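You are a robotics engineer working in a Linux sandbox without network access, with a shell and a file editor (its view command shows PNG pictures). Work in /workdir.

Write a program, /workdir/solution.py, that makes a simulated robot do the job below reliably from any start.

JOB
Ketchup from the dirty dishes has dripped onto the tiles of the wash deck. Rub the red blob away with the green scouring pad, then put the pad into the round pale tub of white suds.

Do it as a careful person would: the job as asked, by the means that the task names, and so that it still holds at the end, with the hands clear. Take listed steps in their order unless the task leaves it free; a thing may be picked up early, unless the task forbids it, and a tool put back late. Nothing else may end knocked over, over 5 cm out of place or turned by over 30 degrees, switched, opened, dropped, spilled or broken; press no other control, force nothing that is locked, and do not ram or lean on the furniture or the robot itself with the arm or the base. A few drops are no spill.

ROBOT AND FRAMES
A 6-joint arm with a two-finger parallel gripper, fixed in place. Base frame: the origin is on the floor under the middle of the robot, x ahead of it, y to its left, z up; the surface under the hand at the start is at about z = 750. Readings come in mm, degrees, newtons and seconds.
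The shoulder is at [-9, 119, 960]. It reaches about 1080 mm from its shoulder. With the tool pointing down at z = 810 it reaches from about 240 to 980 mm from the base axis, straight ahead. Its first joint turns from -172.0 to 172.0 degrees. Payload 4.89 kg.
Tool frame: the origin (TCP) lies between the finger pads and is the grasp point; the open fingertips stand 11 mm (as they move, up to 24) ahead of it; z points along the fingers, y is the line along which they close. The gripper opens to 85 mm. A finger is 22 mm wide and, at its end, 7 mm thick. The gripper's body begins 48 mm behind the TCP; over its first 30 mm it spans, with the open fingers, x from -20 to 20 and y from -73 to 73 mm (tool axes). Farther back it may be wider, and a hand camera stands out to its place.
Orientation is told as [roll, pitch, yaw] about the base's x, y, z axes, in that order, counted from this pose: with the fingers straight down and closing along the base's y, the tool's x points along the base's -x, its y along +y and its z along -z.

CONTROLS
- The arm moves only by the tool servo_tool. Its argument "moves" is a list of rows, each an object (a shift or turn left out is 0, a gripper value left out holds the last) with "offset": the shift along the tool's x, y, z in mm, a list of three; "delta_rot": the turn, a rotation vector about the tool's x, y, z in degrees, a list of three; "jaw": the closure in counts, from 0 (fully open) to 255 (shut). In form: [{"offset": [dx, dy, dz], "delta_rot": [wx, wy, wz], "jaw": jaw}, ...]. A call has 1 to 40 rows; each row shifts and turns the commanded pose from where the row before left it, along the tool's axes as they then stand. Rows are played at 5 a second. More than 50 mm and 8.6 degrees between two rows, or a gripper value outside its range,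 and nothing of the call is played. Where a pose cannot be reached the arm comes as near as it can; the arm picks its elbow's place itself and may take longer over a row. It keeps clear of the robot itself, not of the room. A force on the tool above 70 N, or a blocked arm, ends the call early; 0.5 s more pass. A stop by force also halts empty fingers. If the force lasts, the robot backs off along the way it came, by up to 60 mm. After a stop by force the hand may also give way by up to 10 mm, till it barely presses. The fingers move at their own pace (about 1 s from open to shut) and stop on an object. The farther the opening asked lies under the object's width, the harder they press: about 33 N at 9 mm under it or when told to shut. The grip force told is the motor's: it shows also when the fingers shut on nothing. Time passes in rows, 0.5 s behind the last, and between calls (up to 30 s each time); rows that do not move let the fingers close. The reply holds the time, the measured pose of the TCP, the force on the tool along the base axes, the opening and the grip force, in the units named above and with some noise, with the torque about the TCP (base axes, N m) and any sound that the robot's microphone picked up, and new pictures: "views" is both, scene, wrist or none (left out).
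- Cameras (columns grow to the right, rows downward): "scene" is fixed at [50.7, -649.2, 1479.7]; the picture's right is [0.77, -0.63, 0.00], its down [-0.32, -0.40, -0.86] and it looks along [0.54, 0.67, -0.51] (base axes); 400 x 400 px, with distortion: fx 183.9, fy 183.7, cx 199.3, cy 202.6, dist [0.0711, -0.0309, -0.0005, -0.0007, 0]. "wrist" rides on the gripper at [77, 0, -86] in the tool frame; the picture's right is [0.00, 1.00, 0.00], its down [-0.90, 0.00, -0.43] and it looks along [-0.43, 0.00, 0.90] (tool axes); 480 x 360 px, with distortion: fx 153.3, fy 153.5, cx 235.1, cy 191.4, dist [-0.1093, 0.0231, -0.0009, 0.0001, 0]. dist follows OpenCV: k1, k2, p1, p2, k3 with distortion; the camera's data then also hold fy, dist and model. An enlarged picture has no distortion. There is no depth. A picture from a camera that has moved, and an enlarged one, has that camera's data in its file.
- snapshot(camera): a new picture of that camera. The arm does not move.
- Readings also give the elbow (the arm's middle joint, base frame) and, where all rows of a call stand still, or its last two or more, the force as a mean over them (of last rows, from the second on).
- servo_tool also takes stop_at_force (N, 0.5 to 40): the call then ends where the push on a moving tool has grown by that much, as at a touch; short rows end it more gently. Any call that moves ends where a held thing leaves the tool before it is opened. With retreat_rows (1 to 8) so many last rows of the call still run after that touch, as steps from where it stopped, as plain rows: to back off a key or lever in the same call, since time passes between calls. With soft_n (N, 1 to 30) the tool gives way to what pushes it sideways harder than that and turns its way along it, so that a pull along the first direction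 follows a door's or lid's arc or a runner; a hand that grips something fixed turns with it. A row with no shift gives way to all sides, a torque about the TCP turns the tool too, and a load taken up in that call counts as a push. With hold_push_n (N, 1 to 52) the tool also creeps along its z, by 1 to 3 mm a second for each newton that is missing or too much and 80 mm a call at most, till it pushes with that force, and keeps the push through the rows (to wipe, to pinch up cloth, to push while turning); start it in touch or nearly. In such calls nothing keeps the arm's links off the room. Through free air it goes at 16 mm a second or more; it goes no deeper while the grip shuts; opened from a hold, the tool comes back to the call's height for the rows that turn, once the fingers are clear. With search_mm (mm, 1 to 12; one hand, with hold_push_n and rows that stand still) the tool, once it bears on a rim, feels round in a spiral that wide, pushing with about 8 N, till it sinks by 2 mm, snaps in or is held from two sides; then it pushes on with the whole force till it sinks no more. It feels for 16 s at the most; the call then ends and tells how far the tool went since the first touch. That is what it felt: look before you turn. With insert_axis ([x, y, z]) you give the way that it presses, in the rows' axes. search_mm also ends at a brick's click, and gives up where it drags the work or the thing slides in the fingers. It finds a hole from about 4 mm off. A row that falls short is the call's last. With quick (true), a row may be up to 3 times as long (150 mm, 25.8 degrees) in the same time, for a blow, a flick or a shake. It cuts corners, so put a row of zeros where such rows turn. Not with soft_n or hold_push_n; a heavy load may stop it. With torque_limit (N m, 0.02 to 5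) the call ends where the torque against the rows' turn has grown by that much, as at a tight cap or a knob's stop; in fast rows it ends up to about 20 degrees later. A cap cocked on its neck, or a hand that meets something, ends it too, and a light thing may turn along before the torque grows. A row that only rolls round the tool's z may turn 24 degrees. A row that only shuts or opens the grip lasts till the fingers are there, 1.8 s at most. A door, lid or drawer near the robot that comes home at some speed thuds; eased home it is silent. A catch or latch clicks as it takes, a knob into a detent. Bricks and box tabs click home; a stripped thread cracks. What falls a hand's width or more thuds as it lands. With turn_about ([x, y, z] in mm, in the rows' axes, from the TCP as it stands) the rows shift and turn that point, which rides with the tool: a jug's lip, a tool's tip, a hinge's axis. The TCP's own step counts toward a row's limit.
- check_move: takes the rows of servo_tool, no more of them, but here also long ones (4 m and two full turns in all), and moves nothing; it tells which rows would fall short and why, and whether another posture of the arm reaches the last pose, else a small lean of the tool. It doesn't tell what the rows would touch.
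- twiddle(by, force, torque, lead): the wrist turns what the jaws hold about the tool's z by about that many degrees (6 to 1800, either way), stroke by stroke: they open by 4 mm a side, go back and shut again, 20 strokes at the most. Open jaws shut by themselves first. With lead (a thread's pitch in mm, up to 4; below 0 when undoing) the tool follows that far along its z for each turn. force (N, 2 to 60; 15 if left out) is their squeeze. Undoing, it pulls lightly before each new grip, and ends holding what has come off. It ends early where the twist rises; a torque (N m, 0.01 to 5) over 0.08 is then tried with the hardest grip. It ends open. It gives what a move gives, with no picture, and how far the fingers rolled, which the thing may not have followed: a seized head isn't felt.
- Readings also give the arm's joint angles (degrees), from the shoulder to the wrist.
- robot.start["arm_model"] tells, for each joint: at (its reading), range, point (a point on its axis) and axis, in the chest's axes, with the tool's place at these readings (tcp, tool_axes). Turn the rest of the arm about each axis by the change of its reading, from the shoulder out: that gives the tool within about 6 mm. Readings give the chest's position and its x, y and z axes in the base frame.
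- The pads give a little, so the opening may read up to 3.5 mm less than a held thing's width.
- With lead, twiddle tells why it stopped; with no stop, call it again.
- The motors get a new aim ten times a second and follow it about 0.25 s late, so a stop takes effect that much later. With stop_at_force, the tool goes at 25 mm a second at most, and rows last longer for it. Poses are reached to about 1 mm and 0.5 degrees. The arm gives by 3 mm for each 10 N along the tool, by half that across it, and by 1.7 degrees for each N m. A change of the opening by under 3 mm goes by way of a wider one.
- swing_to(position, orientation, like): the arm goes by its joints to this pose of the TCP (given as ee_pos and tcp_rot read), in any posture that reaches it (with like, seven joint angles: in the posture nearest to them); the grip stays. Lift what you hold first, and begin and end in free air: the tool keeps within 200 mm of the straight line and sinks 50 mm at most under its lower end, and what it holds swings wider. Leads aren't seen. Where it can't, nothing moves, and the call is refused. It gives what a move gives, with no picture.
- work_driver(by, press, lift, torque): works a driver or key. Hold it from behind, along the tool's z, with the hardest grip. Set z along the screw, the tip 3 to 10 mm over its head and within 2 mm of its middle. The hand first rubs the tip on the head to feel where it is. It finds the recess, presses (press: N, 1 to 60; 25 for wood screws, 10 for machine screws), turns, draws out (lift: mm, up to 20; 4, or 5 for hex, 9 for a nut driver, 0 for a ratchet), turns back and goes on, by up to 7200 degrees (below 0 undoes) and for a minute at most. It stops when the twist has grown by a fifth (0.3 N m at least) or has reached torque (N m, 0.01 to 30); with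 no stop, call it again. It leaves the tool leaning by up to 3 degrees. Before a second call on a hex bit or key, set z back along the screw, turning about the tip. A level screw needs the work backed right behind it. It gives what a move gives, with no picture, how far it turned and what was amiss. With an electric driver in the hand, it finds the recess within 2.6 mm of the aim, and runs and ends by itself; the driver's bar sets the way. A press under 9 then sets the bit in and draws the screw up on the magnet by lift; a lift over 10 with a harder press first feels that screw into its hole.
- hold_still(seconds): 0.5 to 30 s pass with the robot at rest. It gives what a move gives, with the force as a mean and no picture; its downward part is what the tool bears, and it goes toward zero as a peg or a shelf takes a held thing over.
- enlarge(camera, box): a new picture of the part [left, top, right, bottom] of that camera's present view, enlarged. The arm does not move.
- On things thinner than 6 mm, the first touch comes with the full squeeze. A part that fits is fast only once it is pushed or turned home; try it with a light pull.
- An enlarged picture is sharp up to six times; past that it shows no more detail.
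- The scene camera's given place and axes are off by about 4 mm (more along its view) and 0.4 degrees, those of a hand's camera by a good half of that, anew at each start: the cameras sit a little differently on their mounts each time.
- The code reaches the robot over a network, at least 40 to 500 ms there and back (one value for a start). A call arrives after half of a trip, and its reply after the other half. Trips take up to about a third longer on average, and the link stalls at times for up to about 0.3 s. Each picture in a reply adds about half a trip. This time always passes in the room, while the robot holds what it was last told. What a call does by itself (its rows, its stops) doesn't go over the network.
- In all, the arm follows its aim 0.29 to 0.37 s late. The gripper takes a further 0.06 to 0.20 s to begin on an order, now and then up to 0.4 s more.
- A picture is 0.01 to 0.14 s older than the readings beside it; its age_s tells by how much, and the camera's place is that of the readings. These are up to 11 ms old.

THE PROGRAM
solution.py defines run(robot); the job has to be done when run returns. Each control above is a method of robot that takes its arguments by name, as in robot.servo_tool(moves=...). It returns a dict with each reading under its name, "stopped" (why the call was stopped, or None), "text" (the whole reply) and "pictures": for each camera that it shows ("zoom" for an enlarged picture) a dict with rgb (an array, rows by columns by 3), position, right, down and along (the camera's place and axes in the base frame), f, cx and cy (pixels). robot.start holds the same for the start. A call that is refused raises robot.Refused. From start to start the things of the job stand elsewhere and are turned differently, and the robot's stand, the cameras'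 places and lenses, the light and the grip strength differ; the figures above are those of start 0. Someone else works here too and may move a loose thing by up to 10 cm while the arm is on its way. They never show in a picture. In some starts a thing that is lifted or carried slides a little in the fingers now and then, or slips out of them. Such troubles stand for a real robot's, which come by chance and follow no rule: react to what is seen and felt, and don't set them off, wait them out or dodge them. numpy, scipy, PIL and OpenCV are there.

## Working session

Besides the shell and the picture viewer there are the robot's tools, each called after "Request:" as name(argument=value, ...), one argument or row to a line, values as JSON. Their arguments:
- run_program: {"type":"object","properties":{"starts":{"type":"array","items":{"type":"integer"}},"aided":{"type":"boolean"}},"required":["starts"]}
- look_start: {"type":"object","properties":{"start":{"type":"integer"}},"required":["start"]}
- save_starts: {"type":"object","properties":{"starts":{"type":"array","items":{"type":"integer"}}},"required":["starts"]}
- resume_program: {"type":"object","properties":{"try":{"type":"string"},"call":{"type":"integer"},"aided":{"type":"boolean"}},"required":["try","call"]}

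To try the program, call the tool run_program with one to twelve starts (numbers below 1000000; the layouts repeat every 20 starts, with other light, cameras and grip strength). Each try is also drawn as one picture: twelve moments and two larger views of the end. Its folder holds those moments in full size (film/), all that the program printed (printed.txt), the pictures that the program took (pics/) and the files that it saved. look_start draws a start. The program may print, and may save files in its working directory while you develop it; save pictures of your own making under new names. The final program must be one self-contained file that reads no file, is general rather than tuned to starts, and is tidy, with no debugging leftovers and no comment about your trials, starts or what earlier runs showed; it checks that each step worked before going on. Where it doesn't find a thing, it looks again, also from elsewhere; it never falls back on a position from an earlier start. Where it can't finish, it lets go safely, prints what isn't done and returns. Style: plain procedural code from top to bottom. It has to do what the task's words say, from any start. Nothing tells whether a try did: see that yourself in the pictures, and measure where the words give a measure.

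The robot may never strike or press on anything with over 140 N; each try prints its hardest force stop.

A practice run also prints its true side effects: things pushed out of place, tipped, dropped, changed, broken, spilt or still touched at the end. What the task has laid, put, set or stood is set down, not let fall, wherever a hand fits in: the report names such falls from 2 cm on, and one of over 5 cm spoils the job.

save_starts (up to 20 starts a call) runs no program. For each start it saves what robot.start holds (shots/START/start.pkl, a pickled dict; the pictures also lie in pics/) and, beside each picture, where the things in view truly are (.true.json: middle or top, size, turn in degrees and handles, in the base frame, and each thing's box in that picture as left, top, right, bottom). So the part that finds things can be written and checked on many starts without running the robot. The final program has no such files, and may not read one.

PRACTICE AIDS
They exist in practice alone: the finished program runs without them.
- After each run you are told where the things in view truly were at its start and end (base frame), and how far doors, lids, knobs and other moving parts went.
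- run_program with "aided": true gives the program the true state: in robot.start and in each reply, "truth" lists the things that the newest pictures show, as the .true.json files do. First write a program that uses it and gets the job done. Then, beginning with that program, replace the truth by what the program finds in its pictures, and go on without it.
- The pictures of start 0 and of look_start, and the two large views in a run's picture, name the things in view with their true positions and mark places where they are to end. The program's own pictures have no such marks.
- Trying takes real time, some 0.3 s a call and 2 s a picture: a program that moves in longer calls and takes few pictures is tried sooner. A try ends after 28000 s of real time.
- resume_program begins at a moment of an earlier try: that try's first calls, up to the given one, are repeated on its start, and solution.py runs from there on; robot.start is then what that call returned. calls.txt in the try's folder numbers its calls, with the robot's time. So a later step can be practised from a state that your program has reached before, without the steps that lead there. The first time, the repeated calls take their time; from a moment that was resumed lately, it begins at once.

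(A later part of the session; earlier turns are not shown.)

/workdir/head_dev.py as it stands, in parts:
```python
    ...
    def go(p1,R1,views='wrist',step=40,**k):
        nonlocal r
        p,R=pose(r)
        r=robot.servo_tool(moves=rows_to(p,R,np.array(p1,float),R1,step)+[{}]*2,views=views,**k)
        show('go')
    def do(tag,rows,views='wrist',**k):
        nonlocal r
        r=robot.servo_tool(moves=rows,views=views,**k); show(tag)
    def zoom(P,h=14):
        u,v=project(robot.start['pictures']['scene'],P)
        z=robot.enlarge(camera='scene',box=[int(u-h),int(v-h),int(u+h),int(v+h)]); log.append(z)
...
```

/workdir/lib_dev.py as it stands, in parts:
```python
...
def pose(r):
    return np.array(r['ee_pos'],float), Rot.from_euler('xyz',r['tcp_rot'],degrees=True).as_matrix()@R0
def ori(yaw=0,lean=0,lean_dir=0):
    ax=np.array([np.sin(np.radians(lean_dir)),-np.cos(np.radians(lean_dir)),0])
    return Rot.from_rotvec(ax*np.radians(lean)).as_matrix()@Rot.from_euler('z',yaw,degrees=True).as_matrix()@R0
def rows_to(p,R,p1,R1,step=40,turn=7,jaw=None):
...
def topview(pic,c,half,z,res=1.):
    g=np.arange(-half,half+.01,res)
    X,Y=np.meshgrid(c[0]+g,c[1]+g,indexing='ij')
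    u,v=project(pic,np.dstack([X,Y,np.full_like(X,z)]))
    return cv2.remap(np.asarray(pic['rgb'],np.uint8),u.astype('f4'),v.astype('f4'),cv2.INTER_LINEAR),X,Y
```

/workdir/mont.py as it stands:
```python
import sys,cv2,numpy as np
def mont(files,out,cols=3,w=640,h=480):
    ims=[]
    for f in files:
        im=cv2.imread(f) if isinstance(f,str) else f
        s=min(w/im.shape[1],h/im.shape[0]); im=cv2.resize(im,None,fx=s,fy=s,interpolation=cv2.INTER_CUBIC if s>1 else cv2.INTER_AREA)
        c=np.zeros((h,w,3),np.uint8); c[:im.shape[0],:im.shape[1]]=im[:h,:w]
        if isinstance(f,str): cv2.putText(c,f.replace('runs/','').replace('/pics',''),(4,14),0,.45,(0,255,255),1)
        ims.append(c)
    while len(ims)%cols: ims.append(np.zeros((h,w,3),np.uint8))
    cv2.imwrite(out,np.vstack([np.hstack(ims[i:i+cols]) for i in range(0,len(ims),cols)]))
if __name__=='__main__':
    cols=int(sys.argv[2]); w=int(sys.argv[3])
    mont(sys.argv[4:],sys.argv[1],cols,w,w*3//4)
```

View /workdir/v/m.png

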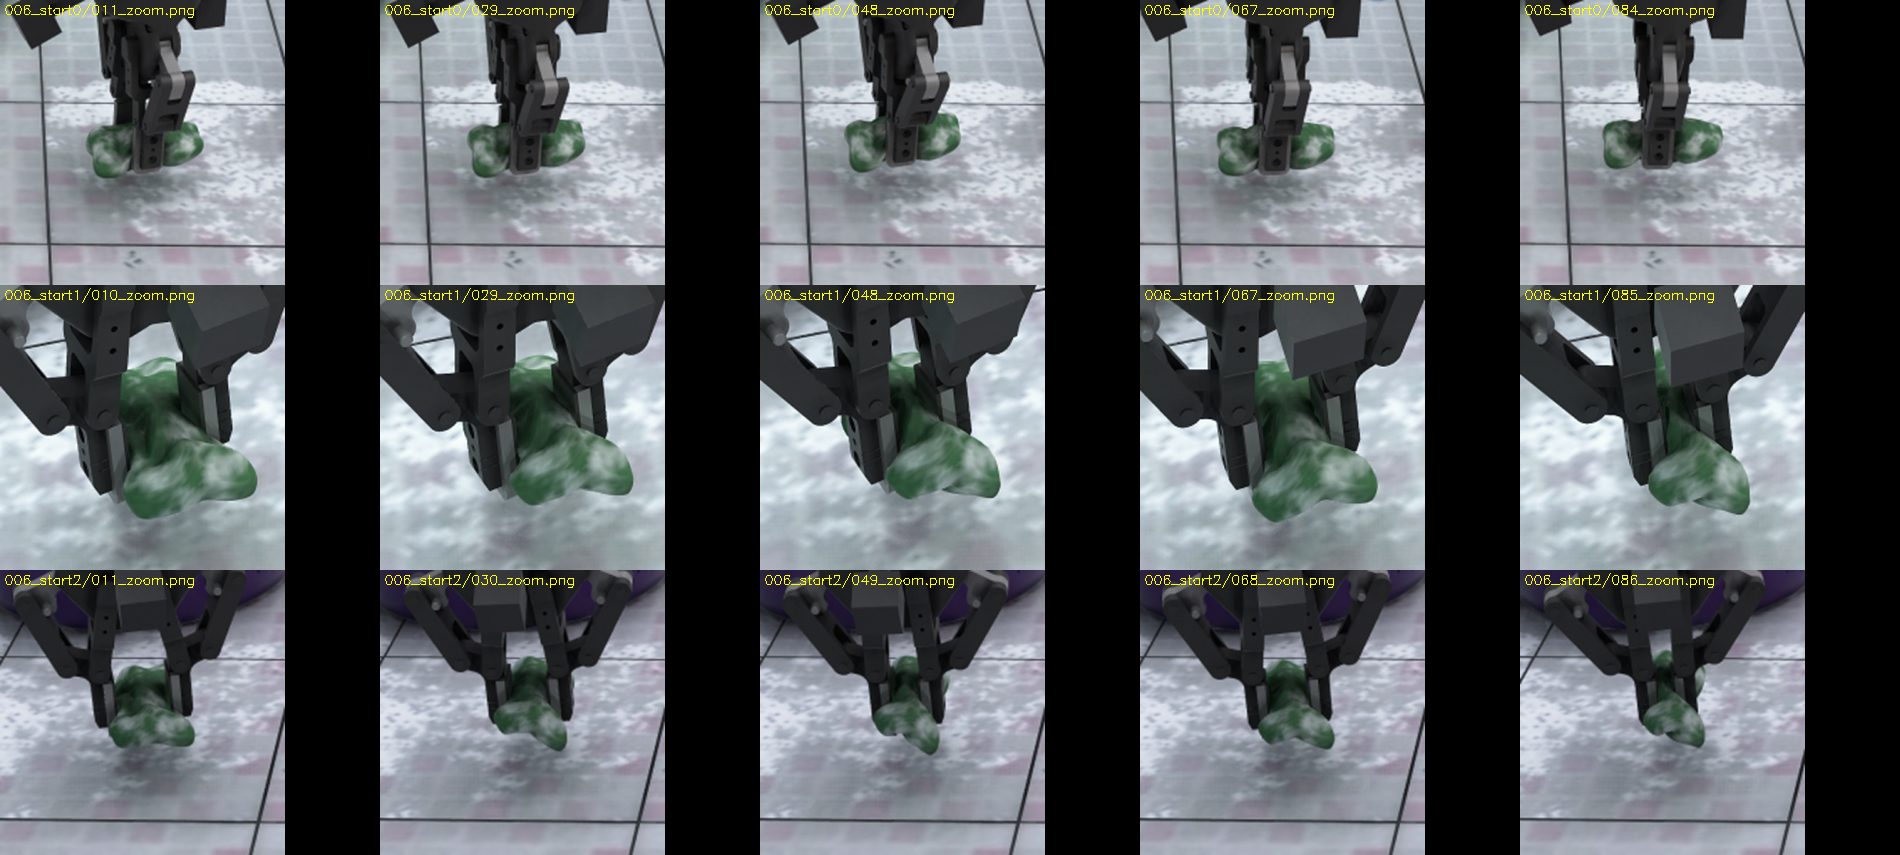

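```bash
cd /workdir; python3 mont.py v/m.png 3 640 runs/005_start0/pics/{031,040,049}_zoom.png runs/004_start0/pics/{021,030,039}_zoom.png 2>&1 || ls runs/005_start0/pics/*zoom.png runs/004_start0/pics/*zoom.png
```

```text
(no output)
```

View /workdir/v/m.png

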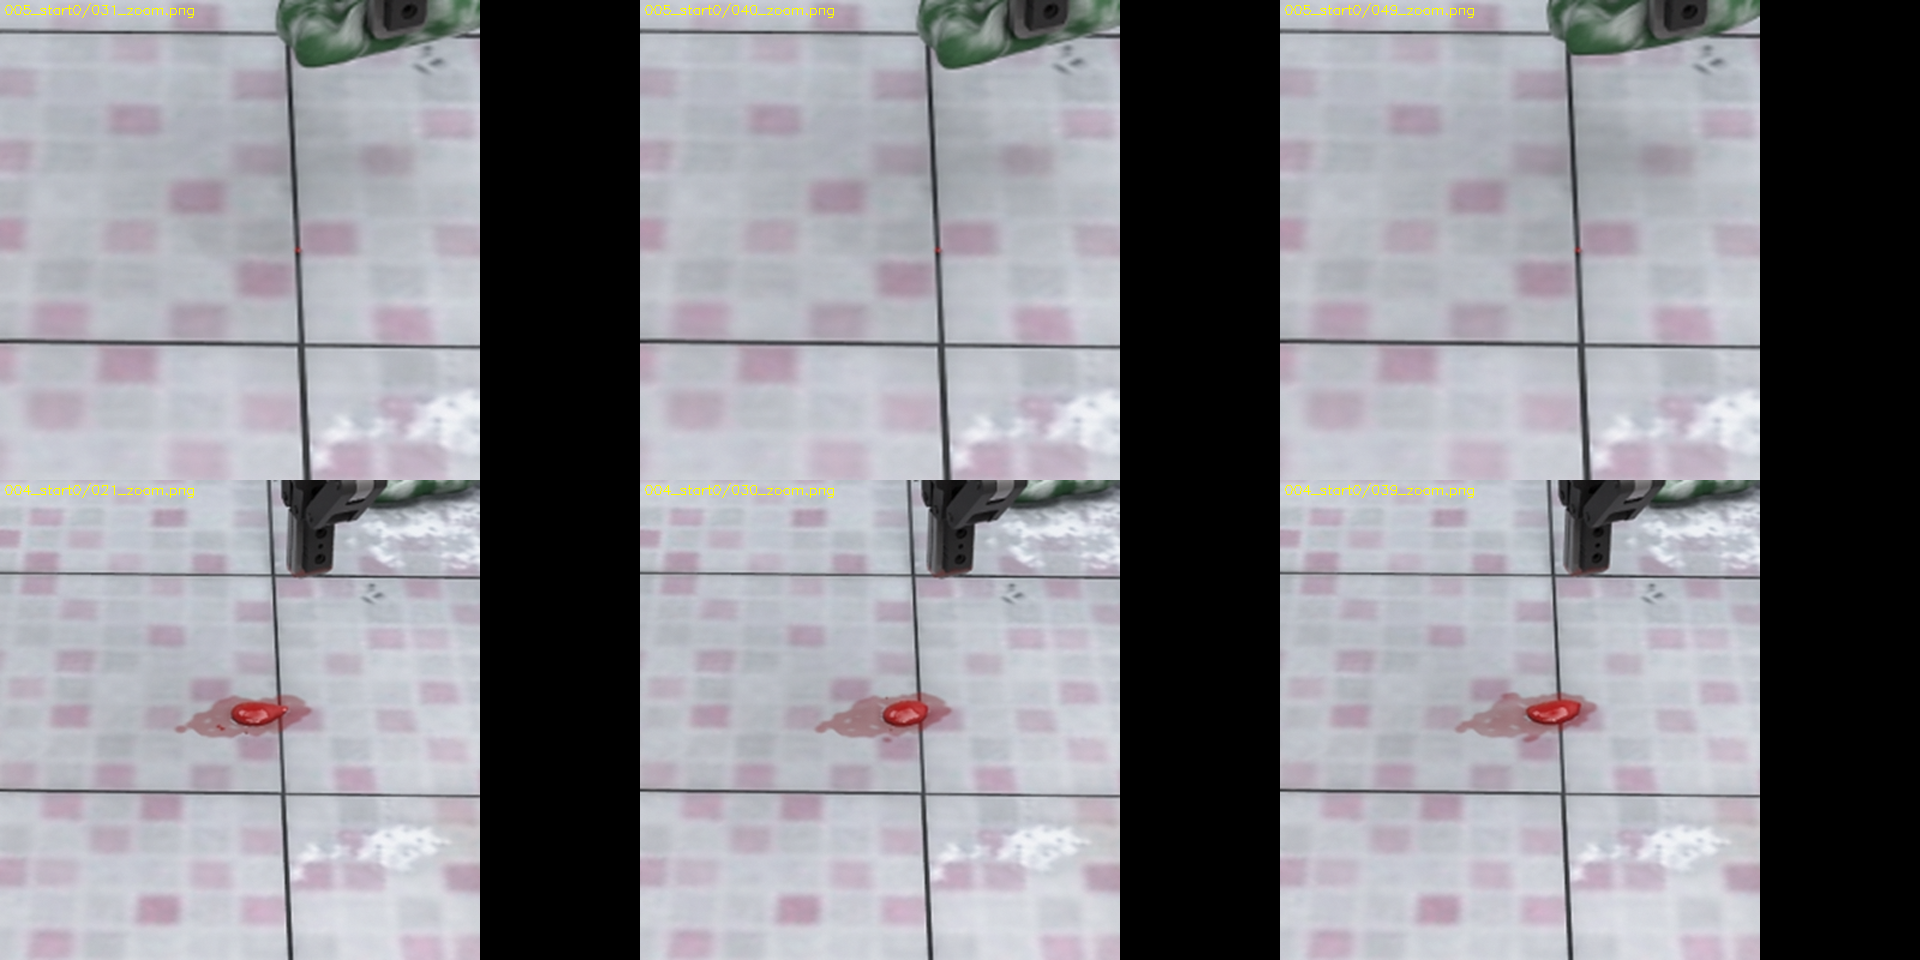

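```bash
cd /workdir; cat lib_dev.py head_dev.py > solution.py; cat >> solution.py <<'EOF'
    yaw=-21
    u=np.array([np.cos(np.radians(yaw)),np.sin(np.radians(yaw)),0])
    k=int(round(robot.start['ee_pos'][0]))
    th,th2,shift={373:(15,-15,0),532:(25,-15,-6),499:(30,-5,-10)}[k]
    j=205
    R=ori(yaw,th,yaw)
    def goz(p1,R,**k):
        go(p1,R,views='none',**k)
        p,_=pose(r)
        if np.linalg.norm(p-p1)>0.8: go(p1,R,views='none')
    s,co=np.sin(np.radians(th)),np.cos(np.radians(th))
    g=c+u*(shift-3-12*s); g[2]=750+24*co+9*s+1.2
    go(g+[0,0,50],R)
    goz(g,R,step=12)
    do('jaw',[{'jaw':int(k)} for k in np.linspace(70,j,8)]+[{}]*2)
    zoom(c)
    go(g+[0,0,50],R,step=8)
    zoom(c+[0,0,50])
    if r['grip_force']<1: return
    R=ori(yaw,th2,yaw)
    q=np.array([b[0],b[1]+70,0])-u*25
    go(q+[0,0,830],R,step=20)
    for z in (800,795,791,788,785,782,780,778):
        go(q+[0,0,z],R,step=10,views='none')
        print('  ZF',r['ee_pos'][2],r['mean force'],r['torque'])
        if z in(795,788,782): zoom(q+[0,0,760]+u*25)
        if r['mean force'][2]>6: break
    go(q+[0,0,810],R,step=10)
    q=np.array([b[0],b[1],0])-u*22
    go(q+[0,0,810],R,step=20)
    for n in range(2):
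        go(q+[0,0,781],R,step=4,stop_at_force=3)
        zoom([b[0],b[1],760])
        p,_=pose(r)
        rows=[]
        pp=p.copy()
        for d in (-20,20,-20,20,0):
            rows+=rows_to(pp,R,p+u*d,R,10); pp=p+u*d
        do('rub',rows+[{}]*2)
        zoom([b[0],b[1],760])
        go(q+[0,0,820],R,step=10)
        go(q+[70,0,850],R,step=20)
        zoom([b[0],b[1],750])
        go(q+[0,0,805],R,step=20)
EOF
```

```text
(no output)
```

Request:
run_program(
  starts=[0,1,2],
  aided=true,
)

```text
start 0: the program ran to its end; ended at 71 s after 38 calls; force stops 0; side effects: scourer is still touched; picture: runs/007_start0/film.png
truly, at the start (base frame, mm): scouring pad middle [905.0, 155.0, 761.0]; soap tub middle [784.0, -229.0, 787.0], turned -2.0 degrees
truly, at the end (base frame, mm): scouring pad middle [675.0, 58.0, 794.0]; soap tub middle [784.0, -229.0, 787.0], turned -2.0 degrees; ladle middle [1074.0, 90.0, 854.0], turned -84.0 degrees
8.1 [671.1, 128.1, 810.4] F [-0.24, -0.2, 0.15] Tq [-0.02, 0.03, 0.0] w 18.3 7.3 
      [672.0, 126.0, 800.0] [[711.0, 124.0, 790.0], [650.0, 152.0, 812.0], [630.0, 123.0, 812.0], [698.0, 97.0, 786.0]] 827.0
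go 40.2 [672.4, 58.0, 810.9] F [-0.15, -0.38, 0.21] Tq [0.02, 0.0, 0.01] w 18.3 7.5 
      [673.0, 57.0, 800.0] [[712.0, 55.0, 790.0], [651.0, 82.0, 813.0], [631.0, 53.0, 813.0], [699.0, 27.0, 786.0]] 828.0
go 43.2 [674.1, 57.3, 780.1] F [-0.05, -0.26, -0.01] Tq [0.01, -0.01, -0.01] w 18.3 7.5 
      [675.0, 55.0, 769.0] [[714.0, 54.0, 761.0], [653.0, 81.0, 781.0], [633.0, 51.0, 782.0], [701.0, 26.0, 757.0]] 796.0
rub 48.0 [673.4, 58.1, 779.6] F [0.09, 0.07, 0.46] Tq [-0.01, -0.02, 0.02] w 18.3 8.3 
      [674.0, 56.0, 769.0] [[714.0, 55.0, 761.0], [652.0, 81.0, 781.0], [632.0, 52.0, 781.0], [701.0, 26.0, 758.0]] 796.0
go 50.7 [672.9, 56.3, 819.9] F [-0.04, 0.09, -0.08] Tq [-0.02, 0.0, 0.01] w 18.3 7.8 
      [674.0, 55.0, 809.0] [[713.0, 53.0, 799.0], [652.0, 80.0, 821.0], [632.0, 51.0, 822.0], [700.0, 25.0, 796.0]] 837.0
go 52.9 [743.6, 58.5, 850.7] F [0.26, 0.15, 0.25] Tq [-0.01, -0.03, 0.0] w 18.3 7.1 
      [744.0, 57.0, 840.0] [[783.0, 55.0, 830.0], [722.0, 82.0, 852.0], [702.0, 53.0, 853.0], [770.0, 27.0, 826.0]] 867.0
go 55.6 [672.9, 57.9, 805.9] F [-0.34, -0.04, -0.18] Tq [0.03, 0.02, 0.01] w 18.3 7.7 
      [674.0, 56.0, 795.0] [[713.0, 55.0, 785.0], [652.0, 82.0, 808.0], [632.0, 53.0, 808.0], [700.0, 27.0, 782.0]] 823.0
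go 58.4 [673.7, 56.4, 779.9] F [-0.19, 0.03, 0.67] Tq [0.06, 0.0, -0.01] w 18.3 8.0 
      [675.0, 55.0, 769.0] [[714.0, 53.0, 761.0], [652.0, 80.0, 781.0], [633.0, 51.0, 781.0], [701.0, 25.0, 757.0]] 796.0
rub 63.3 [673.6, 56.6, 779.8] F [-0.54, 0.13, 0.33] Tq [-0.01, 0.01, -0.01] w 18.3 7.5 
      [675.0, 55.0, 769.0] [[714.0, 53.0, 761.0], [652.0, 80.0, 781.0], [632.0, 51.0, 781.0], [702.0, 25.0, 758.0]] 796.0
go 65.9 [673.3, 58.1, 820.4] F [-0.04, 0.34, 0.05] Tq [-0.01, 0.0, -0.03] w 18.3 7.8 
      [674.0, 57.0, 809.0] [[713.0, 55.0, 800.0], [652.0, 82.0, 822.0], [632.0, 53.0, 822.0], [700.0, 27.0, 796.0]] 837.0
go 68.1 [743.2, 56.9, 850.0] F [0.22, -0.19, -0.08] Tq [0.02, 0.03, 0.0] w 18.3 6.9 
      [744.0, 55.0, 839.0] [[783.0, 53.0, 829.0], [722.0, 81.0, 852.0], [702.0, 52.0, 852.0], [770.0, 25.0, 826.0]] 867.0
go 70.8 [674.4, 59.3, 805.6] F [-0.19, -0.04, -0.48] Tq [-0.02, 0.0, 0.04] w 18.3 7.7 
      [675.0, 58.0, 794.0] [[714.0, 56.0, 784.0], [653.0, 83.0, 807.0], [633.0, 54.0, 807.0], [701.0, 28.0, 781.0]] 822.0

start 1: the program ran to its end; ended at 17 s after 8 calls; force stops 0; side effects: none; picture: runs/007_start1/film.png
truly, at the start (base frame, mm): scouring pad middle [905.0, 205.0, 761.0]; soap tub middle [884.0, -54.0, 787.0], turned -96.0 degrees
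truly, at the end (base frame, mm): scouring pad middle [906.0, 189.0, 761.0]; soap tub middle [884.0, -54.0, 787.0], turned -96.0 degrees; wash basin middle [1160.0, 63.0, 805.0], turned -90.0 degrees; deep plate middle [1169.0, 48.0, 844.0], turned -90.0 degrees; mixing bowl middle [1169.0, 48.0, 803.0], turned -90.0 degrees; deep plate middle [1169.0, 48.0, 848.0], turned -79.0 degrees
go 3.1 [762.3, 59.7, 950.0] F [0.42, 0.72, 0.06] Tq [-0.01, 0.03, -0.01] w 85.1 0.1 
      [905.0, 205.0, 761.0] [[936.0, 221.0, 758.0], [883.0, 237.0, 760.0], [858.0, 200.0, 758.0], [929.0, 172.0, 759.0]] 775.0
blob [705.05925926 101.51111111] 135 20.0 29.0
go 5.6 [889.2, 210.1, 823.7] F [0.49, 0.45, -0.06] Tq [0.02, 0.01, 0.01] w 85.1 0.0 
      [905.0, 205.0, 761.0] [[936.0, 221.0, 758.0], [883.0, 237.0, 760.0], [858.0, 200.0, 758.0], [929.0, 172.0, 759.0]] 775.0
go 7.5 [891.3, 208.6, 778.9] F [-0.11, 0.0, -0.23] Tq [0.02, -0.01, 0.03] w 85.1 0.0 
      [905.0, 205.0, 761.0] [[936.0, 221.0, 758.0], [883.0, 237.0, 760.0], [858.0, 200.0, 758.0], [929.0, 172.0, 759.0]] 775.0
go 8.7 [892.5, 210.5, 777.0] F [0.06, -0.07, -0.12] Tq [-0.01, -0.01, 0.0] w 85.1 0.0 
      [905.0, 205.0, 761.0] [[936.0, 221.0, 758.0], [883.0, 237.0, 760.0], [858.0, 200.0, 758.0], [929.0, 172.0, 759.0]] 775.0
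jaw 14.7 [891.9, 210.9, 778.4] F [-0.01, 0.04, 1.7] Tq [0.03, -0.02, 0.02] w 19.0 10.4 
      [905.0, 204.0, 760.0] [[942.0, 206.0, 758.0], [880.0, 231.0, 758.0], [863.0, 198.0, 756.0], [932.0, 171.0, 766.0]] 776.0
go 17.0 [893.1, 210.1, 822.8] F [-0.5, 0.65, 0.32] Tq [0.0, 0.02, 0.0] w 16.8 0.0 stopped in row 9: the held thing left the tool; th
      [906.0, 189.0, 761.0] [[940.0, 197.0, 758.0], [892.0, 225.0, 760.0], [859.0, 194.0, 758.0], [923.0, 151.0, 759.0]] 775.0

start 2: the program ran to its end; ended at 75 s after 33 calls; force stops 0; side effects: none; picture: runs/007_start2/film.png
truly, at the start (base frame, mm): scouring pad middle [905.0, 205.0, 761.0]; soap tub middle [818.0, -130.0, 787.0], turned 16.0 degrees
truly, at the end (base frame, mm): scouring pad middle [688.0, 109.0, 761.0]; soap tub middle [818.0, -130.0, 787.0], turned 16.0 degrees
04.0, 778.0], [637.0, 178.0, 784.0], [691.0, 143.0, 763.0]] 787.0
go 42.0 [679.7, 109.6, 810.7] F [0.07, -0.42, -0.06] Tq [0.0, -0.01, -0.02] w 16.7 1.9 
      [680.0, 107.0, 773.0] [[718.0, 97.0, 760.0], [658.0, 132.0, 786.0], [639.0, 111.0, 786.0], [703.0, 74.0, 765.0]] 794.0
go 44.5 [679.0, 111.6, 794.2] F [0.1, 0.5, 2.5] Tq [-0.03, 0.0, -0.01] w 16.7 2.3 stopped in row 7: the force on the tool changed by
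      [682.0, 107.0, 762.0] [[722.0, 95.0, 756.0], [658.0, 133.0, 766.0], [640.0, 106.0, 772.0], [703.0, 72.0, 758.0]] 776.0
rub 49.8 [678.4, 111.1, 793.1] F [0.83, -0.33, 1.6] Tq [-0.02, 0.01, 0.01] w 16.4 0.2 
      [687.0, 107.0, 761.0] [[723.0, 84.0, 764.0], [678.0, 145.0, 762.0], [643.0, 118.0, 757.0], [700.0, 68.0, 760.0]] 774.0
go 52.6 [679.6, 110.9, 820.2] F [-0.04, 0.17, 0.2] Tq [-0.04, -0.01, 0.02] w 16.4 0.0 
      [687.0, 111.0, 761.0] [[722.0, 119.0, 758.0], [673.0, 146.0, 760.0], [641.0, 115.0, 758.0], [705.0, 73.0, 759.0]] 775.0
go 55.0 [749.4, 110.5, 849.4] F [0.33, -0.11, 0.4] Tq [0.0, 0.0, -0.05] w 16.4 0.2 
      [687.0, 111.0, 761.0] [[722.0, 119.0, 758.0], [673.0, 146.0, 760.0], [641.0, 115.0, 758.0], [705.0, 73.0, 759.0]] 775.0
go 58.2 [680.3, 112.5, 805.3] F [-0.28, -0.19, -0.27] Tq [0.01, 0.02, -0.01] w 16.4 0.0 
      [687.0, 111.0, 761.0] [[722.0, 119.0, 758.0], [673.0, 146.0, 760.0], [641.0, 115.0, 758.0], [705.0, 73.0, 759.0]] 775.0
go 60.5 [678.5, 110.6, 792.9] F [-0.1, -0.3, 1.8] Tq [0.04, 0.03, 0.0] w 16.4 0.1 stopped in row 6: the force on the tool changed by
      [687.0, 110.0, 760.0] [[721.0, 119.0, 758.0], [673.0, 146.0, 759.0], [640.0, 115.0, 757.0], [704.0, 73.0, 758.0]] 774.0
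rub 65.9 [678.5, 110.5, 793.8] F [0.24, -0.35, 1.49] Tq [0.01, -0.01, 0.02] w 16.4 0.3 
      [688.0, 109.0, 761.0] [[723.0, 118.0, 761.0], [674.0, 145.0, 763.0], [642.0, 113.0, 755.0], [706.0, 72.0, 762.0]] 775.0
go 68.7 [678.7, 111.0, 818.4] F [-0.04, -0.19, 0.06] Tq [-0.01, -0.01, 0.02] w 16.4 0.0 
      [688.0, 109.0, 761.0] [[721.0, 121.0, 758.0], [670.0, 143.0, 760.0], [641.0, 109.0, 758.0], [709.0, 74.0, 758.0]] 775.0
go 71.2 [748.6, 110.8, 850.5] F [0.28, 0.05, -0.03] Tq [-0.01, 0.01, 0.0] w 16.4 0.1 
      [688.0, 109.0, 761.0] [[721.0, 121.0, 758.0], [670.0, 143.0, 760.0], [641.0, 109.0, 758.0], [709.0, 74.0, 758.0]] 775.0
go 74.3 [679.3, 110.9, 804.5] F [-0.01, 0.13, -0.18] Tq [0.01, 0.0, -0.03] w 16.4 0.0 
      [688.0, 109.0, 761.0] [[721.0, 121.0, 758.0], [670.0, 143.0, 760.0], [641.0, 109.0, 758.0], [709.0, 74.0, 758.0]] 775.0
```

```bash
cd /workdir; for s in 0 1 2; do grep -E '^(==|  ZF|jaw|rub)|stopped' runs/007_start$s/printed.txt | cut -c1-170; echo; done;  python3 mont.py v/m.png 6 330 runs/007_start?/pics/*zoom.png
```

```text
jaw 15.9 [899.9, 157.3, 776.7] F [0.04, 0.51, 1.0] Tq [0.01, 0.0, 0.01] w 19.7 11.5 
  ZF 800.2 [0.1, -0.21, -0.3] [0.0, 0.01, -0.01]
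  ZF 795.1 [0.14, -0.15, -0.45] [0.01, 0.03, 0.0]
  ZF 791.1 [0.26, -0.15, -0.16] [0.03, 0.01, 0.01]
  ZF 787.2 [0.39, 0.28, -0.05] [0.0, 0.03, 0.05]
  ZF 785.2 [0.09, -0.29, -0.29] [0.02, -0.02, 0.0]
  ZF 782.0 [0.14, -0.03, 0.07] [0.02, 0.03, -0.04]
  ZF 780.1 [0.01, 0.3, 0.56] [0.0, 0.0, -0.01]
  ZF 778.5 [-0.48, -0.06, 1.04] [0.0, -0.02, -0.02]
rub 48.0 [673.4, 58.1, 779.6] F [0.09, 0.07, 0.46] Tq [-0.01, -0.02, 0.02] w 18.3 8.3 
rub 63.3 [673.6, 56.6, 779.8] F [-0.54, 0.13, 0.33] Tq [-0.01, 0.01, -0.01] w 18.3 7.5 

jaw 14.7 [891.9, 210.9, 778.4] F [-0.01, 0.04, 1.7] Tq [0.03, -0.02, 0.02] w 19.0 10.4 
go 17.0 [893.1, 210.1, 822.8] F [-0.5, 0.65, 0.32] Tq [0.0, 0.02, 0.0] w 16.8 0.0 stopped in row 9: the held thing left the tool; th

jaw 19.5 [886.8, 211.7, 777.6] F [-0.19, 0.04, 0.97] Tq [-0.03, -0.05, -0.01] w 18.7 9.3 
  ZF 798.6 [-0.05, 0.24, 0.14] [0.01, 0.0, 0.0]
  ZF 795.4 [-0.93, 0.08, 1.75] [0.02, 0.02, 0.03]
  ZF 791.6 [-1.29, 0.4, 3.84] [0.02, 0.06, 0.0]
  ZF 789.6 [-1.41, 0.79, 5.76] [0.01, 0.05, 0.03]
  ZF 786.6 [-1.54, 0.53, 8.69] [0.02, 0.04, -0.03]
go 44.5 [679.0, 111.6, 794.2] F [0.1, 0.5, 2.5] Tq [-0.03, 0.0, -0.01] w 16.7 2.3 stopped in row 7: the force on the tool changed by
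rub 49.8 [678.4, 111.1, 793.1] F [0.83, -0.33, 1.6] Tq [-0.02, 0.01, 0.01] w 16.4 0.2 
go 60.5 [678.5, 110.6, 792.9] F [-0.1, -0.3, 1.8] Tq [0.04, 0.03, 0.0] w 16.4 0.1 stopped in row 6: the force on the tool changed by
rub 65.9 [678.5, 110.5, 793.8] F [0.24, -0.35, 1.49] Tq [0.01, -0.01, 0.02] w 16.4 0.3 
```

View /workdir/v/m.png

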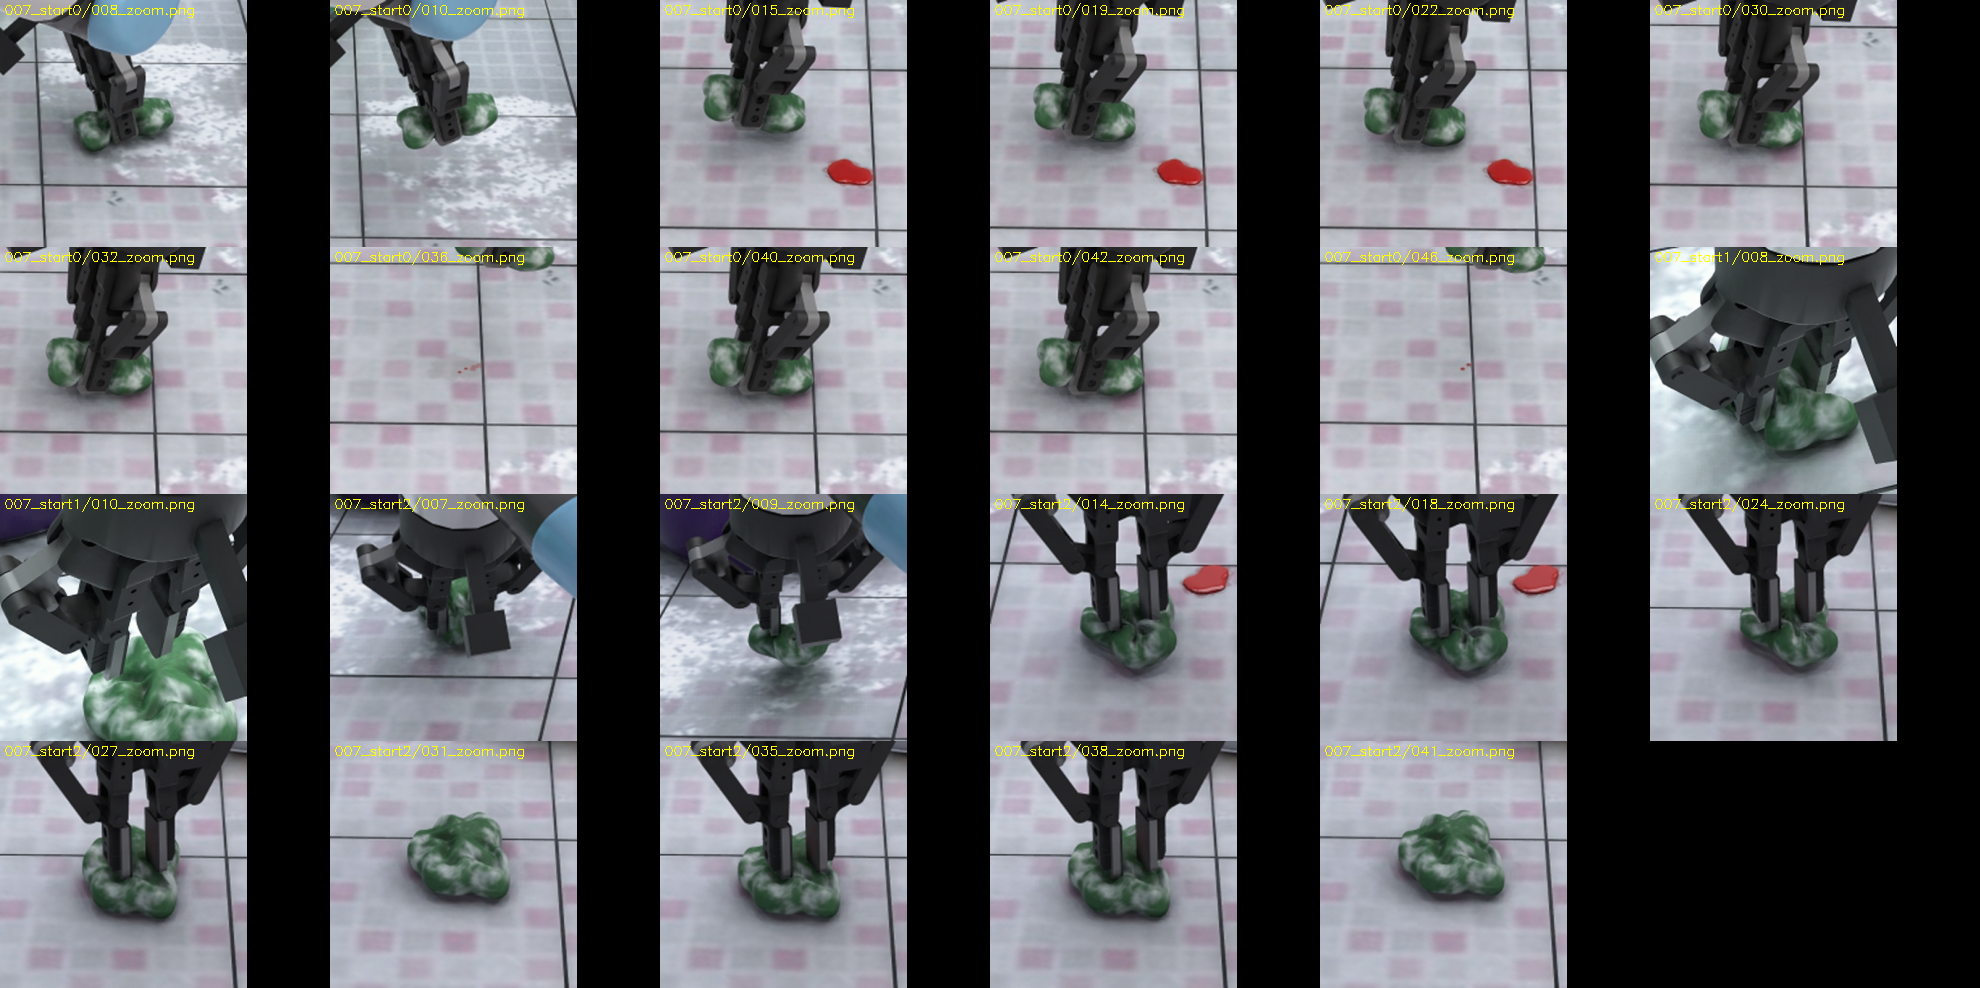

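```bash
cd /workdir; cat lib_dev.py head_dev.py > solution.py; cat >> solution.py <<'EOF'
    R=ori(-20)
    c0=c.copy()
    def goz(p1,**k):
        go(p1,R,views='none',**k)
        for i in range(2):
            p,_=pose(r)
            if abs(p[2]-p1[2])>0.5: go(p1,R,views='none')
    k=int(round(robot.start['ee_pos'][0]))
    tests={373:((775,125),(777,125),(779,125),(777,145)),532:((776,135),(778,135),(777,155),(777.5,175)),499:((776,115),(778,115),(776,145),(778,150))}[k]
    for z,j in tests:
        c=np.array(T['scouring pad']['centre'])
        go([c[0]-3,c[1],830],R)
        im,X,Y=topview(r['pictures']['wrist'],c,70,762); im=im.astype(float)
        m=((im[...,1]>1.15*im[...,0])&(im[...,1]>1.1*im[...,2])&(im[...,1]>40)).astype('u1')
        m=cv2.morphologyEx(m,cv2.MORPH_CLOSE,np.ones((7,7)))
        cs=max(cv2.findContours(m,0,1)[0],key=cv2.contourArea); mm=cv2.moments(cs)
        yaw=np.degrees(.5*np.arctan2(2*mm['mu11'],mm['mu02']-mm['mu20'])); R=ori(yaw)
        go([c[0]-3,c[1],830],R,views='none')
        print('=====',z,j,'yaw',yaw)
        goz(np.array([c[0]-3,c[1],z]),step=12)
        do('jaw',[{'jaw':int(k)} for k in np.linspace(70,j,4)]+[{}]*2,views='none')
        go([c[0]-3,c[1],800],R,step=5)
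        print('  RES',z,j,np.array(T['scouring pad']['centre'])-pose(r)[0],r['gripper_width'],r['grip_force'])
        zoom(c+[0,0,30])
        if r['grip_force']>.5 and r['gripper_width']>3:
            go([c0[0]-3,c0[1],790],R,step=5,views='none')
            for zz in (782,779,777,775.5):
                go([c0[0]-3,c0[1],zz],R,views='none')
                print('  ZF',r['ee_pos'][2],r['mean force'])
                if r['mean force'][2]>4: break
            rows=[{'offset':[10,0,0]}]*2+[{'offset':[-10,0,0]}]*4+[{'offset':[10,0,0]}]*2+[{'offset':[0,10,0]}]*2+[{'offset':[0,-10,0]}]*4+[{'offset':[0,10,0]}]*2
            do('rub',rows*2+[{}]*2,views='none')
            go([c0[0]-3,c0[1],800],R,step=5)
            print('  RES2',z,j,np.array(T['scouring pad']['centre'])-pose(r)[0],r['gripper_width'],r['grip_force'])
            go([c0[0]-3,c0[1],780],R,step=5,views='none')
        do('open',[{'jaw':int(k)} for k in np.linspace(j,0,4)]+[{}]*2,views='none')
        p,_=pose(r)
        go([p[0],p[1],830],R)
EOF
```

```text
(no output)
```

Request:
run_program(
  starts=[0,1,2],
  aided=true,
)

```text
start 0: the program ran to its end; ended at 149 s after 66 calls; force stops 0; side effects: none; picture: runs/008_start0/film.png
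truly, at the start (base frame, mm): scouring pad middle [905.0, 155.0, 761.0]; soap tub middle [784.0, -229.0, 787.0], turned -2.0 degrees
truly, at the end (base frame, mm): scouring pad middle [901.0, 152.0, 761.0]; soap tub middle [784.0, -229.0, 787.0], turned -2.0 degrees; ladle middle [1074.0, 90.0, 854.0], turned -84.0 degrees; wash basin middle [1160.0, 13.0, 805.0], turned -90.0 degrees; deep plate middle [1169.0, -2.0, 844.0], turned -90.0 degrees; deep plate middle [1169.0, -2.0, 848.0], turned -79.0 degrees; mixing bowl middle [1169.0, -2.0, 803.0], turned -90.0 degrees
99.0, 151.2, 776.9] F [0.25, 0.06, -0.28] Tq [0.01, 0.01, -0.02] w 84.9 0.1 
      [902.0, 152.0, 761.0] [[942.0, 137.0, 759.0], [886.0, 187.0, 760.0], [855.0, 154.0, 758.0], [922.0, 116.0, 759.0]] 775.0
jaw 124.7 [899.6, 150.9, 776.9] F [0.12, 0.2, 0.64] Tq [-0.01, 0.0, 0.0] w 36.9 3.7 
      [900.0, 149.0, 762.0] [[940.0, 131.0, 761.0], [887.0, 184.0, 763.0], [855.0, 152.0, 760.0], [925.0, 113.0, 768.0]] 777.0
go 127.0 [898.4, 152.6, 800.1] F [0.2, -0.15, 0.04] Tq [-0.01, 0.0, 0.0] w 36.5 2.7 
      [899.0, 153.0, 774.0] [[938.0, 141.0, 768.0], [884.0, 187.0, 776.0], [853.0, 153.0, 782.0], [920.0, 118.0, 774.0]] 791.0
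  RES 777 145 [  0.6   0.4 -26.1] 36.5 2.7
go 129.3 [901.8, 154.8, 790.3] F [-0.33, -0.18, -0.3] Tq [-0.04, 0.02, 0.01] w 36.5 2.4 
      [902.0, 156.0, 766.0] [[942.0, 143.0, 764.0], [883.0, 188.0, 768.0], [856.0, 155.0, 771.0], [924.0, 121.0, 767.0]] 781.0
go 130.7 [902.2, 154.6, 783.1] F [-0.46, 0.46, 1.96] Tq [0.01, -0.01, -0.04] w 36.5 3.6 
      [903.0, 156.0, 763.0] [[943.0, 143.0, 757.0], [883.0, 188.0, 764.0], [857.0, 155.0, 765.0], [924.0, 121.0, 764.0]] 777.0
  ZF 783.1 [-0.46, 0.46, 1.96]
go 132.1 [902.5, 155.1, 779.6] F [-0.57, 1.04, 4.14] Tq [0.09, -0.06, 0.0] w 36.6 3.9 
      [903.0, 156.0, 761.0] [[943.0, 143.0, 757.0], [884.0, 189.0, 763.0], [857.0, 155.0, 763.0], [924.0, 121.0, 762.0]] 776.0
  ZF 779.6 [-0.57, 1.04, 4.14]
rub 139.8 [901.8, 155.0, 777.9] F [-0.38, -0.48, 1.41] Tq [0.01, 0.01, 0.0] w 36.4 3.4 
      [902.0, 153.0, 763.0] [[943.0, 137.0, 764.0], [889.0, 188.0, 763.0], [857.0, 156.0, 762.0], [928.0, 118.0, 771.0]] 780.0
go 142.0 [901.0, 155.7, 798.3] F [-0.01, -0.34, 0.06] Tq [-0.01, -0.01, 0.03] w 36.4 2.6 
      [902.0, 157.0, 773.0] [[940.0, 144.0, 766.0], [886.0, 190.0, 775.0], [856.0, 156.0, 781.0], [923.0, 122.0, 772.0]] 790.0
  RES2 777 145 [  1.    1.3 -25.3] 36.4 2.6
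go 144.2 [902.6, 154.7, 782.0] F [-0.46, 1.15, 2.87] Tq [0.05, -0.08, 0.03] w 36.4 2.8 
      [903.0, 156.0, 762.0] [[943.0, 143.0, 756.0], [884.0, 189.0, 765.0], [857.0, 155.0, 765.0], [925.0, 121.0, 762.0]] 777.0
open 146.8 [902.5, 154.6, 780.9] F [-0.28, 0.07, 0.46] Tq [0.03, 0.02, 0.0] w 84.9 0.0 
      [901.0, 152.0, 761.0] [[935.0, 162.0, 758.0], [886.0, 187.0, 760.0], [855.0, 155.0, 758.0], [920.0, 115.0, 759.0]] 775.0
go 148.4 [903.0, 154.7, 831.3] F [-0.47, -0.1, 0.42] Tq [0.0, -0.01, -0.01] w 84.9 0.0 
      [901.0, 152.0, 761.0] [[935.0, 162.0, 758.0], [886.0, 187.0, 760.0], [855.0, 155.0, 758.0], [920.0, 115.0, 759.0]] 775.0

start 1: the program ran to its end; ended at 136 s after 67 calls; force stops 0; side effects: none; picture: runs/008_start1/film.png
truly, at the start (base frame, mm): scouring pad middle [905.0, 205.0, 761.0]; soap tub middle [884.0, -54.0, 787.0], turned -96.0 degrees
truly, at the end (base frame, mm): scouring pad middle [901.0, 201.0, 761.0]; soap tub middle [884.0, -54.0, 787.0], turned -96.0 degrees; wash basin middle [1160.0, 63.0, 805.0], turned -90.0 degrees; deep plate middle [1169.0, 48.0, 844.0], turned -90.0 degrees; deep plate middle [1169.0, 48.0, 848.0], turned -79.0 degrees; mixing bowl middle [1169.0, 48.0, 803.0], turned -90.0 degrees
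 w 27.9 4.9 
      [900.0, 201.0, 785.0] [[940.0, 183.0, 788.0], [884.0, 235.0, 783.0], [855.0, 205.0, 783.0], [922.0, 165.0, 793.0]] 802.0
  RES 777.5 175 [  0.3  -1.9 -14.9] 27.9 4.9
go 114.7 [901.8, 203.8, 789.8] F [0.07, -0.03, -0.08] Tq [0.0, 0.0, 0.01] w 27.9 4.7 
      [902.0, 202.0, 775.0] [[942.0, 184.0, 777.0], [886.0, 236.0, 773.0], [857.0, 206.0, 773.0], [925.0, 166.0, 783.0]] 792.0
go 115.9 [901.4, 206.2, 781.5] F [-0.06, -0.54, -0.28] Tq [0.01, -0.03, 0.0] w 27.9 4.8 
      [902.0, 205.0, 766.0] [[942.0, 187.0, 769.0], [885.0, 238.0, 765.0], [857.0, 208.0, 765.0], [925.0, 169.0, 774.0]] 783.0
  ZF 781.5 [-0.06, -0.54, -0.28]
go 117.2 [901.8, 204.0, 779.4] F [0.2, -0.04, 0.12] Tq [0.02, 0.02, -0.02] w 27.9 5.4 
      [902.0, 202.0, 765.0] [[942.0, 184.0, 766.0], [886.0, 236.0, 763.0], [857.0, 206.0, 763.0], [925.0, 166.0, 772.0]] 781.0
  ZF 779.4 [0.2, -0.04, 0.12]
go 118.4 [902.2, 205.5, 777.7] F [-0.14, 0.22, 1.14] Tq [0.01, 0.01, 0.0] w 27.9 5.9 
      [902.0, 204.0, 764.0] [[943.0, 186.0, 767.0], [886.0, 237.0, 762.0], [857.0, 207.0, 761.0], [925.0, 168.0, 771.0]] 781.0
  ZF 777.7 [-0.14, 0.22, 1.14]
go 119.7 [901.8, 204.5, 775.9] F [0.47, 0.59, 1.8] Tq [0.02, -0.01, 0.03] w 27.9 5.8 
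      [902.0, 203.0, 762.0] [[942.0, 185.0, 766.0], [885.0, 237.0, 761.0], [857.0, 207.0, 759.0], [925.0, 166.0, 769.0]] 780.0
  ZF 775.9 [0.47, 0.59, 1.8]
rub 127.1 [901.8, 204.1, 774.4] F [-0.14, -0.57, 1.13] Tq [-0.01, 0.0, 0.04] w 27.5 4.3 
      [902.0, 202.0, 763.0] [[942.0, 185.0, 768.0], [885.0, 236.0, 762.0], [857.0, 208.0, 758.0], [925.0, 166.0, 769.0]] 781.0
go 129.3 [902.1, 205.3, 801.3] F [-0.1, -0.19, 0.11] Tq [-0.01, 0.0, 0.0] w 27.5 5.0 
      [902.0, 204.0, 788.0] [[943.0, 186.0, 792.0], [886.0, 237.0, 786.0], [857.0, 208.0, 784.0], [925.0, 168.0, 795.0]] 805.0
  RES2 777.5 175 [ -0.1  -1.3 -13.3] 27.5 5.0
go 131.4 [901.4, 204.9, 780.1] F [-0.16, 0.34, -0.14] Tq [0.0, -0.04, -0.01] w 27.9 5.4 
      [902.0, 203.0, 766.0] [[942.0, 186.0, 769.0], [885.0, 237.0, 764.0], [857.0, 207.0, 763.0], [925.0, 167.0, 774.0]] 783.0
open 134.2 [901.4, 204.9, 780.3] F [-0.05, 0.12, 0.01] Tq [-0.01, 0.06, -0.01] w 85.0 0.1 
      [901.0, 201.0, 761.0] [[935.0, 211.0, 758.0], [886.0, 237.0, 760.0], [854.0, 205.0, 758.0], [926.0, 166.0, 764.0]] 775.0
go 135.7 [901.4, 204.9, 827.9] F [-0.3, 0.24, 0.34] Tq [-0.02, -0.03, 0.0] w 85.0 0.1 
      [901.0, 201.0, 761.0] [[935.0, 211.0, 758.0], [886.0, 237.0, 760.0], [854.0, 205.0, 758.0], [926.0, 166.0, 764.0]] 775.0

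start 2: the program ran to its end; ended at 169 s after 65 calls; force stops 0; side effects: none; picture: runs/008_start2/film.png
truly, at the start (base frame, mm): scouring pad middle [905.0, 205.0, 761.0]; soap tub middle [818.0, -130.0, 787.0], turned 16.0 degrees
truly, at the end (base frame, mm): scouring pad middle [907.0, 206.0, 761.0]; soap tub middle [818.0, -130.0, 787.0], turned 16.0 degrees; wash basin middle [1160.0, 63.0, 805.0], turned -90.0 degrees; deep plate middle [1169.0, 48.0, 848.0], turned -79.0 degrees
7, 829.4] F [0.03, 0.0, -0.4] Tq [0.01, 0.0, 0.0] w 85.1 0.1 
      [901.0, 202.0, 761.0] [[935.0, 212.0, 758.0], [886.0, 238.0, 760.0], [855.0, 206.0, 758.0], [927.0, 167.0, 764.0]] 775.0
===== 778 150 yaw -39.48236681981639
go 136.2 [896.8, 201.5, 778.0] F [0.23, -0.17, -0.04] Tq [-0.01, 0.01, 0.0] w 85.1 0.2 
      [901.0, 202.0, 761.0] [[935.0, 212.0, 758.0], [886.0, 238.0, 760.0], [855.0, 206.0, 758.0], [927.0, 167.0, 764.0]] 775.0
jaw 144.1 [897.0, 201.8, 778.2] F [0.07, 0.16, 0.41] Tq [-0.01, 0.0, 0.01] w 34.4 4.3 
      [899.0, 199.0, 761.0] [[937.0, 179.0, 761.0], [887.0, 236.0, 764.0], [855.0, 203.0, 757.0], [921.0, 161.0, 767.0]] 777.0
go 146.5 [898.2, 202.2, 800.6] F [-0.11, -0.06, 0.11] Tq [-0.02, 0.03, 0.01] w 33.7 1.5 
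      [904.0, 206.0, 771.0] [[943.0, 189.0, 769.0], [888.0, 240.0, 768.0], [857.0, 207.0, 774.0], [922.0, 169.0, 778.0]] 790.0
  RES 778 150 [  5.8   3.8 -29.6] 33.7 1.5
go 149.3 [902.4, 205.3, 790.1] F [-0.27, -0.45, 1.51] Tq [-0.03, 0.03, 0.01] w 33.7 1.5 
      [907.0, 208.0, 763.0] [[946.0, 191.0, 761.0], [892.0, 243.0, 761.0], [861.0, 210.0, 766.0], [926.0, 172.0, 769.0]] 781.0
go 150.9 [901.5, 204.7, 783.8] F [0.07, -0.59, 4.74] Tq [0.06, -0.04, 0.04] w 33.7 2.8 
      [907.0, 208.0, 761.0] [[946.0, 191.0, 760.0], [892.0, 243.0, 761.0], [860.0, 210.0, 762.0], [925.0, 171.0, 765.0]] 776.0
  ZF 783.8 [0.07, -0.59, 4.74]
rub 158.8 [902.0, 204.5, 783.7] F [-1.01, -1.77, 4.66] Tq [0.01, -0.03, 0.0] w 33.7 1.4 
      [906.0, 206.0, 761.0] [[945.0, 189.0, 760.0], [891.0, 241.0, 761.0], [860.0, 207.0, 765.0], [924.0, 169.0, 764.0]] 776.0
go 161.0 [901.2, 205.6, 797.7] F [-0.6, 0.27, 0.04] Tq [-0.01, -0.01, -0.01] w 33.4 0.1 
      [910.0, 210.0, 766.0] [[946.0, 191.0, 767.0], [898.0, 247.0, 765.0], [864.0, 218.0, 775.0], [925.0, 172.0, 769.0]] 784.0
  RES2 778 150 [  8.8   4.4 -31.7] 33.4 0.1
go 163.4 [903.5, 204.6, 783.2] F [-1.55, -0.48, 6.48] Tq [0.03, -0.02, 0.01] w 33.6 2.1 
      [910.0, 209.0, 760.0] [[948.0, 189.0, 758.0], [897.0, 245.0, 757.0], [865.0, 214.0, 765.0], [926.0, 170.0, 761.0]] 774.0
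open 166.5 [903.5, 204.4, 780.3] F [-0.68, -0.19, 2.52] Tq [0.03, -0.02, 0.01] w 85.2 0.5 
      [923.0, 227.0, 779.0] [[957.0, 205.0, 775.0], [902.0, 257.0, 776.0], [885.0, 246.0, 799.0], [944.0, 193.0, 791.0]] 807.0
go 168.3 [902.9, 205.4, 829.2] F [-0.3, -0.09, 0.38] Tq [-0.04, 0.01, 0.0] w 85.2 0.1 
      [907.0, 206.0, 761.0] [[941.0, 218.0, 758.0], [890.0, 240.0, 760.0], [860.0, 206.0, 758.0], [928.0, 171.0, 759.0]] 775.0
```

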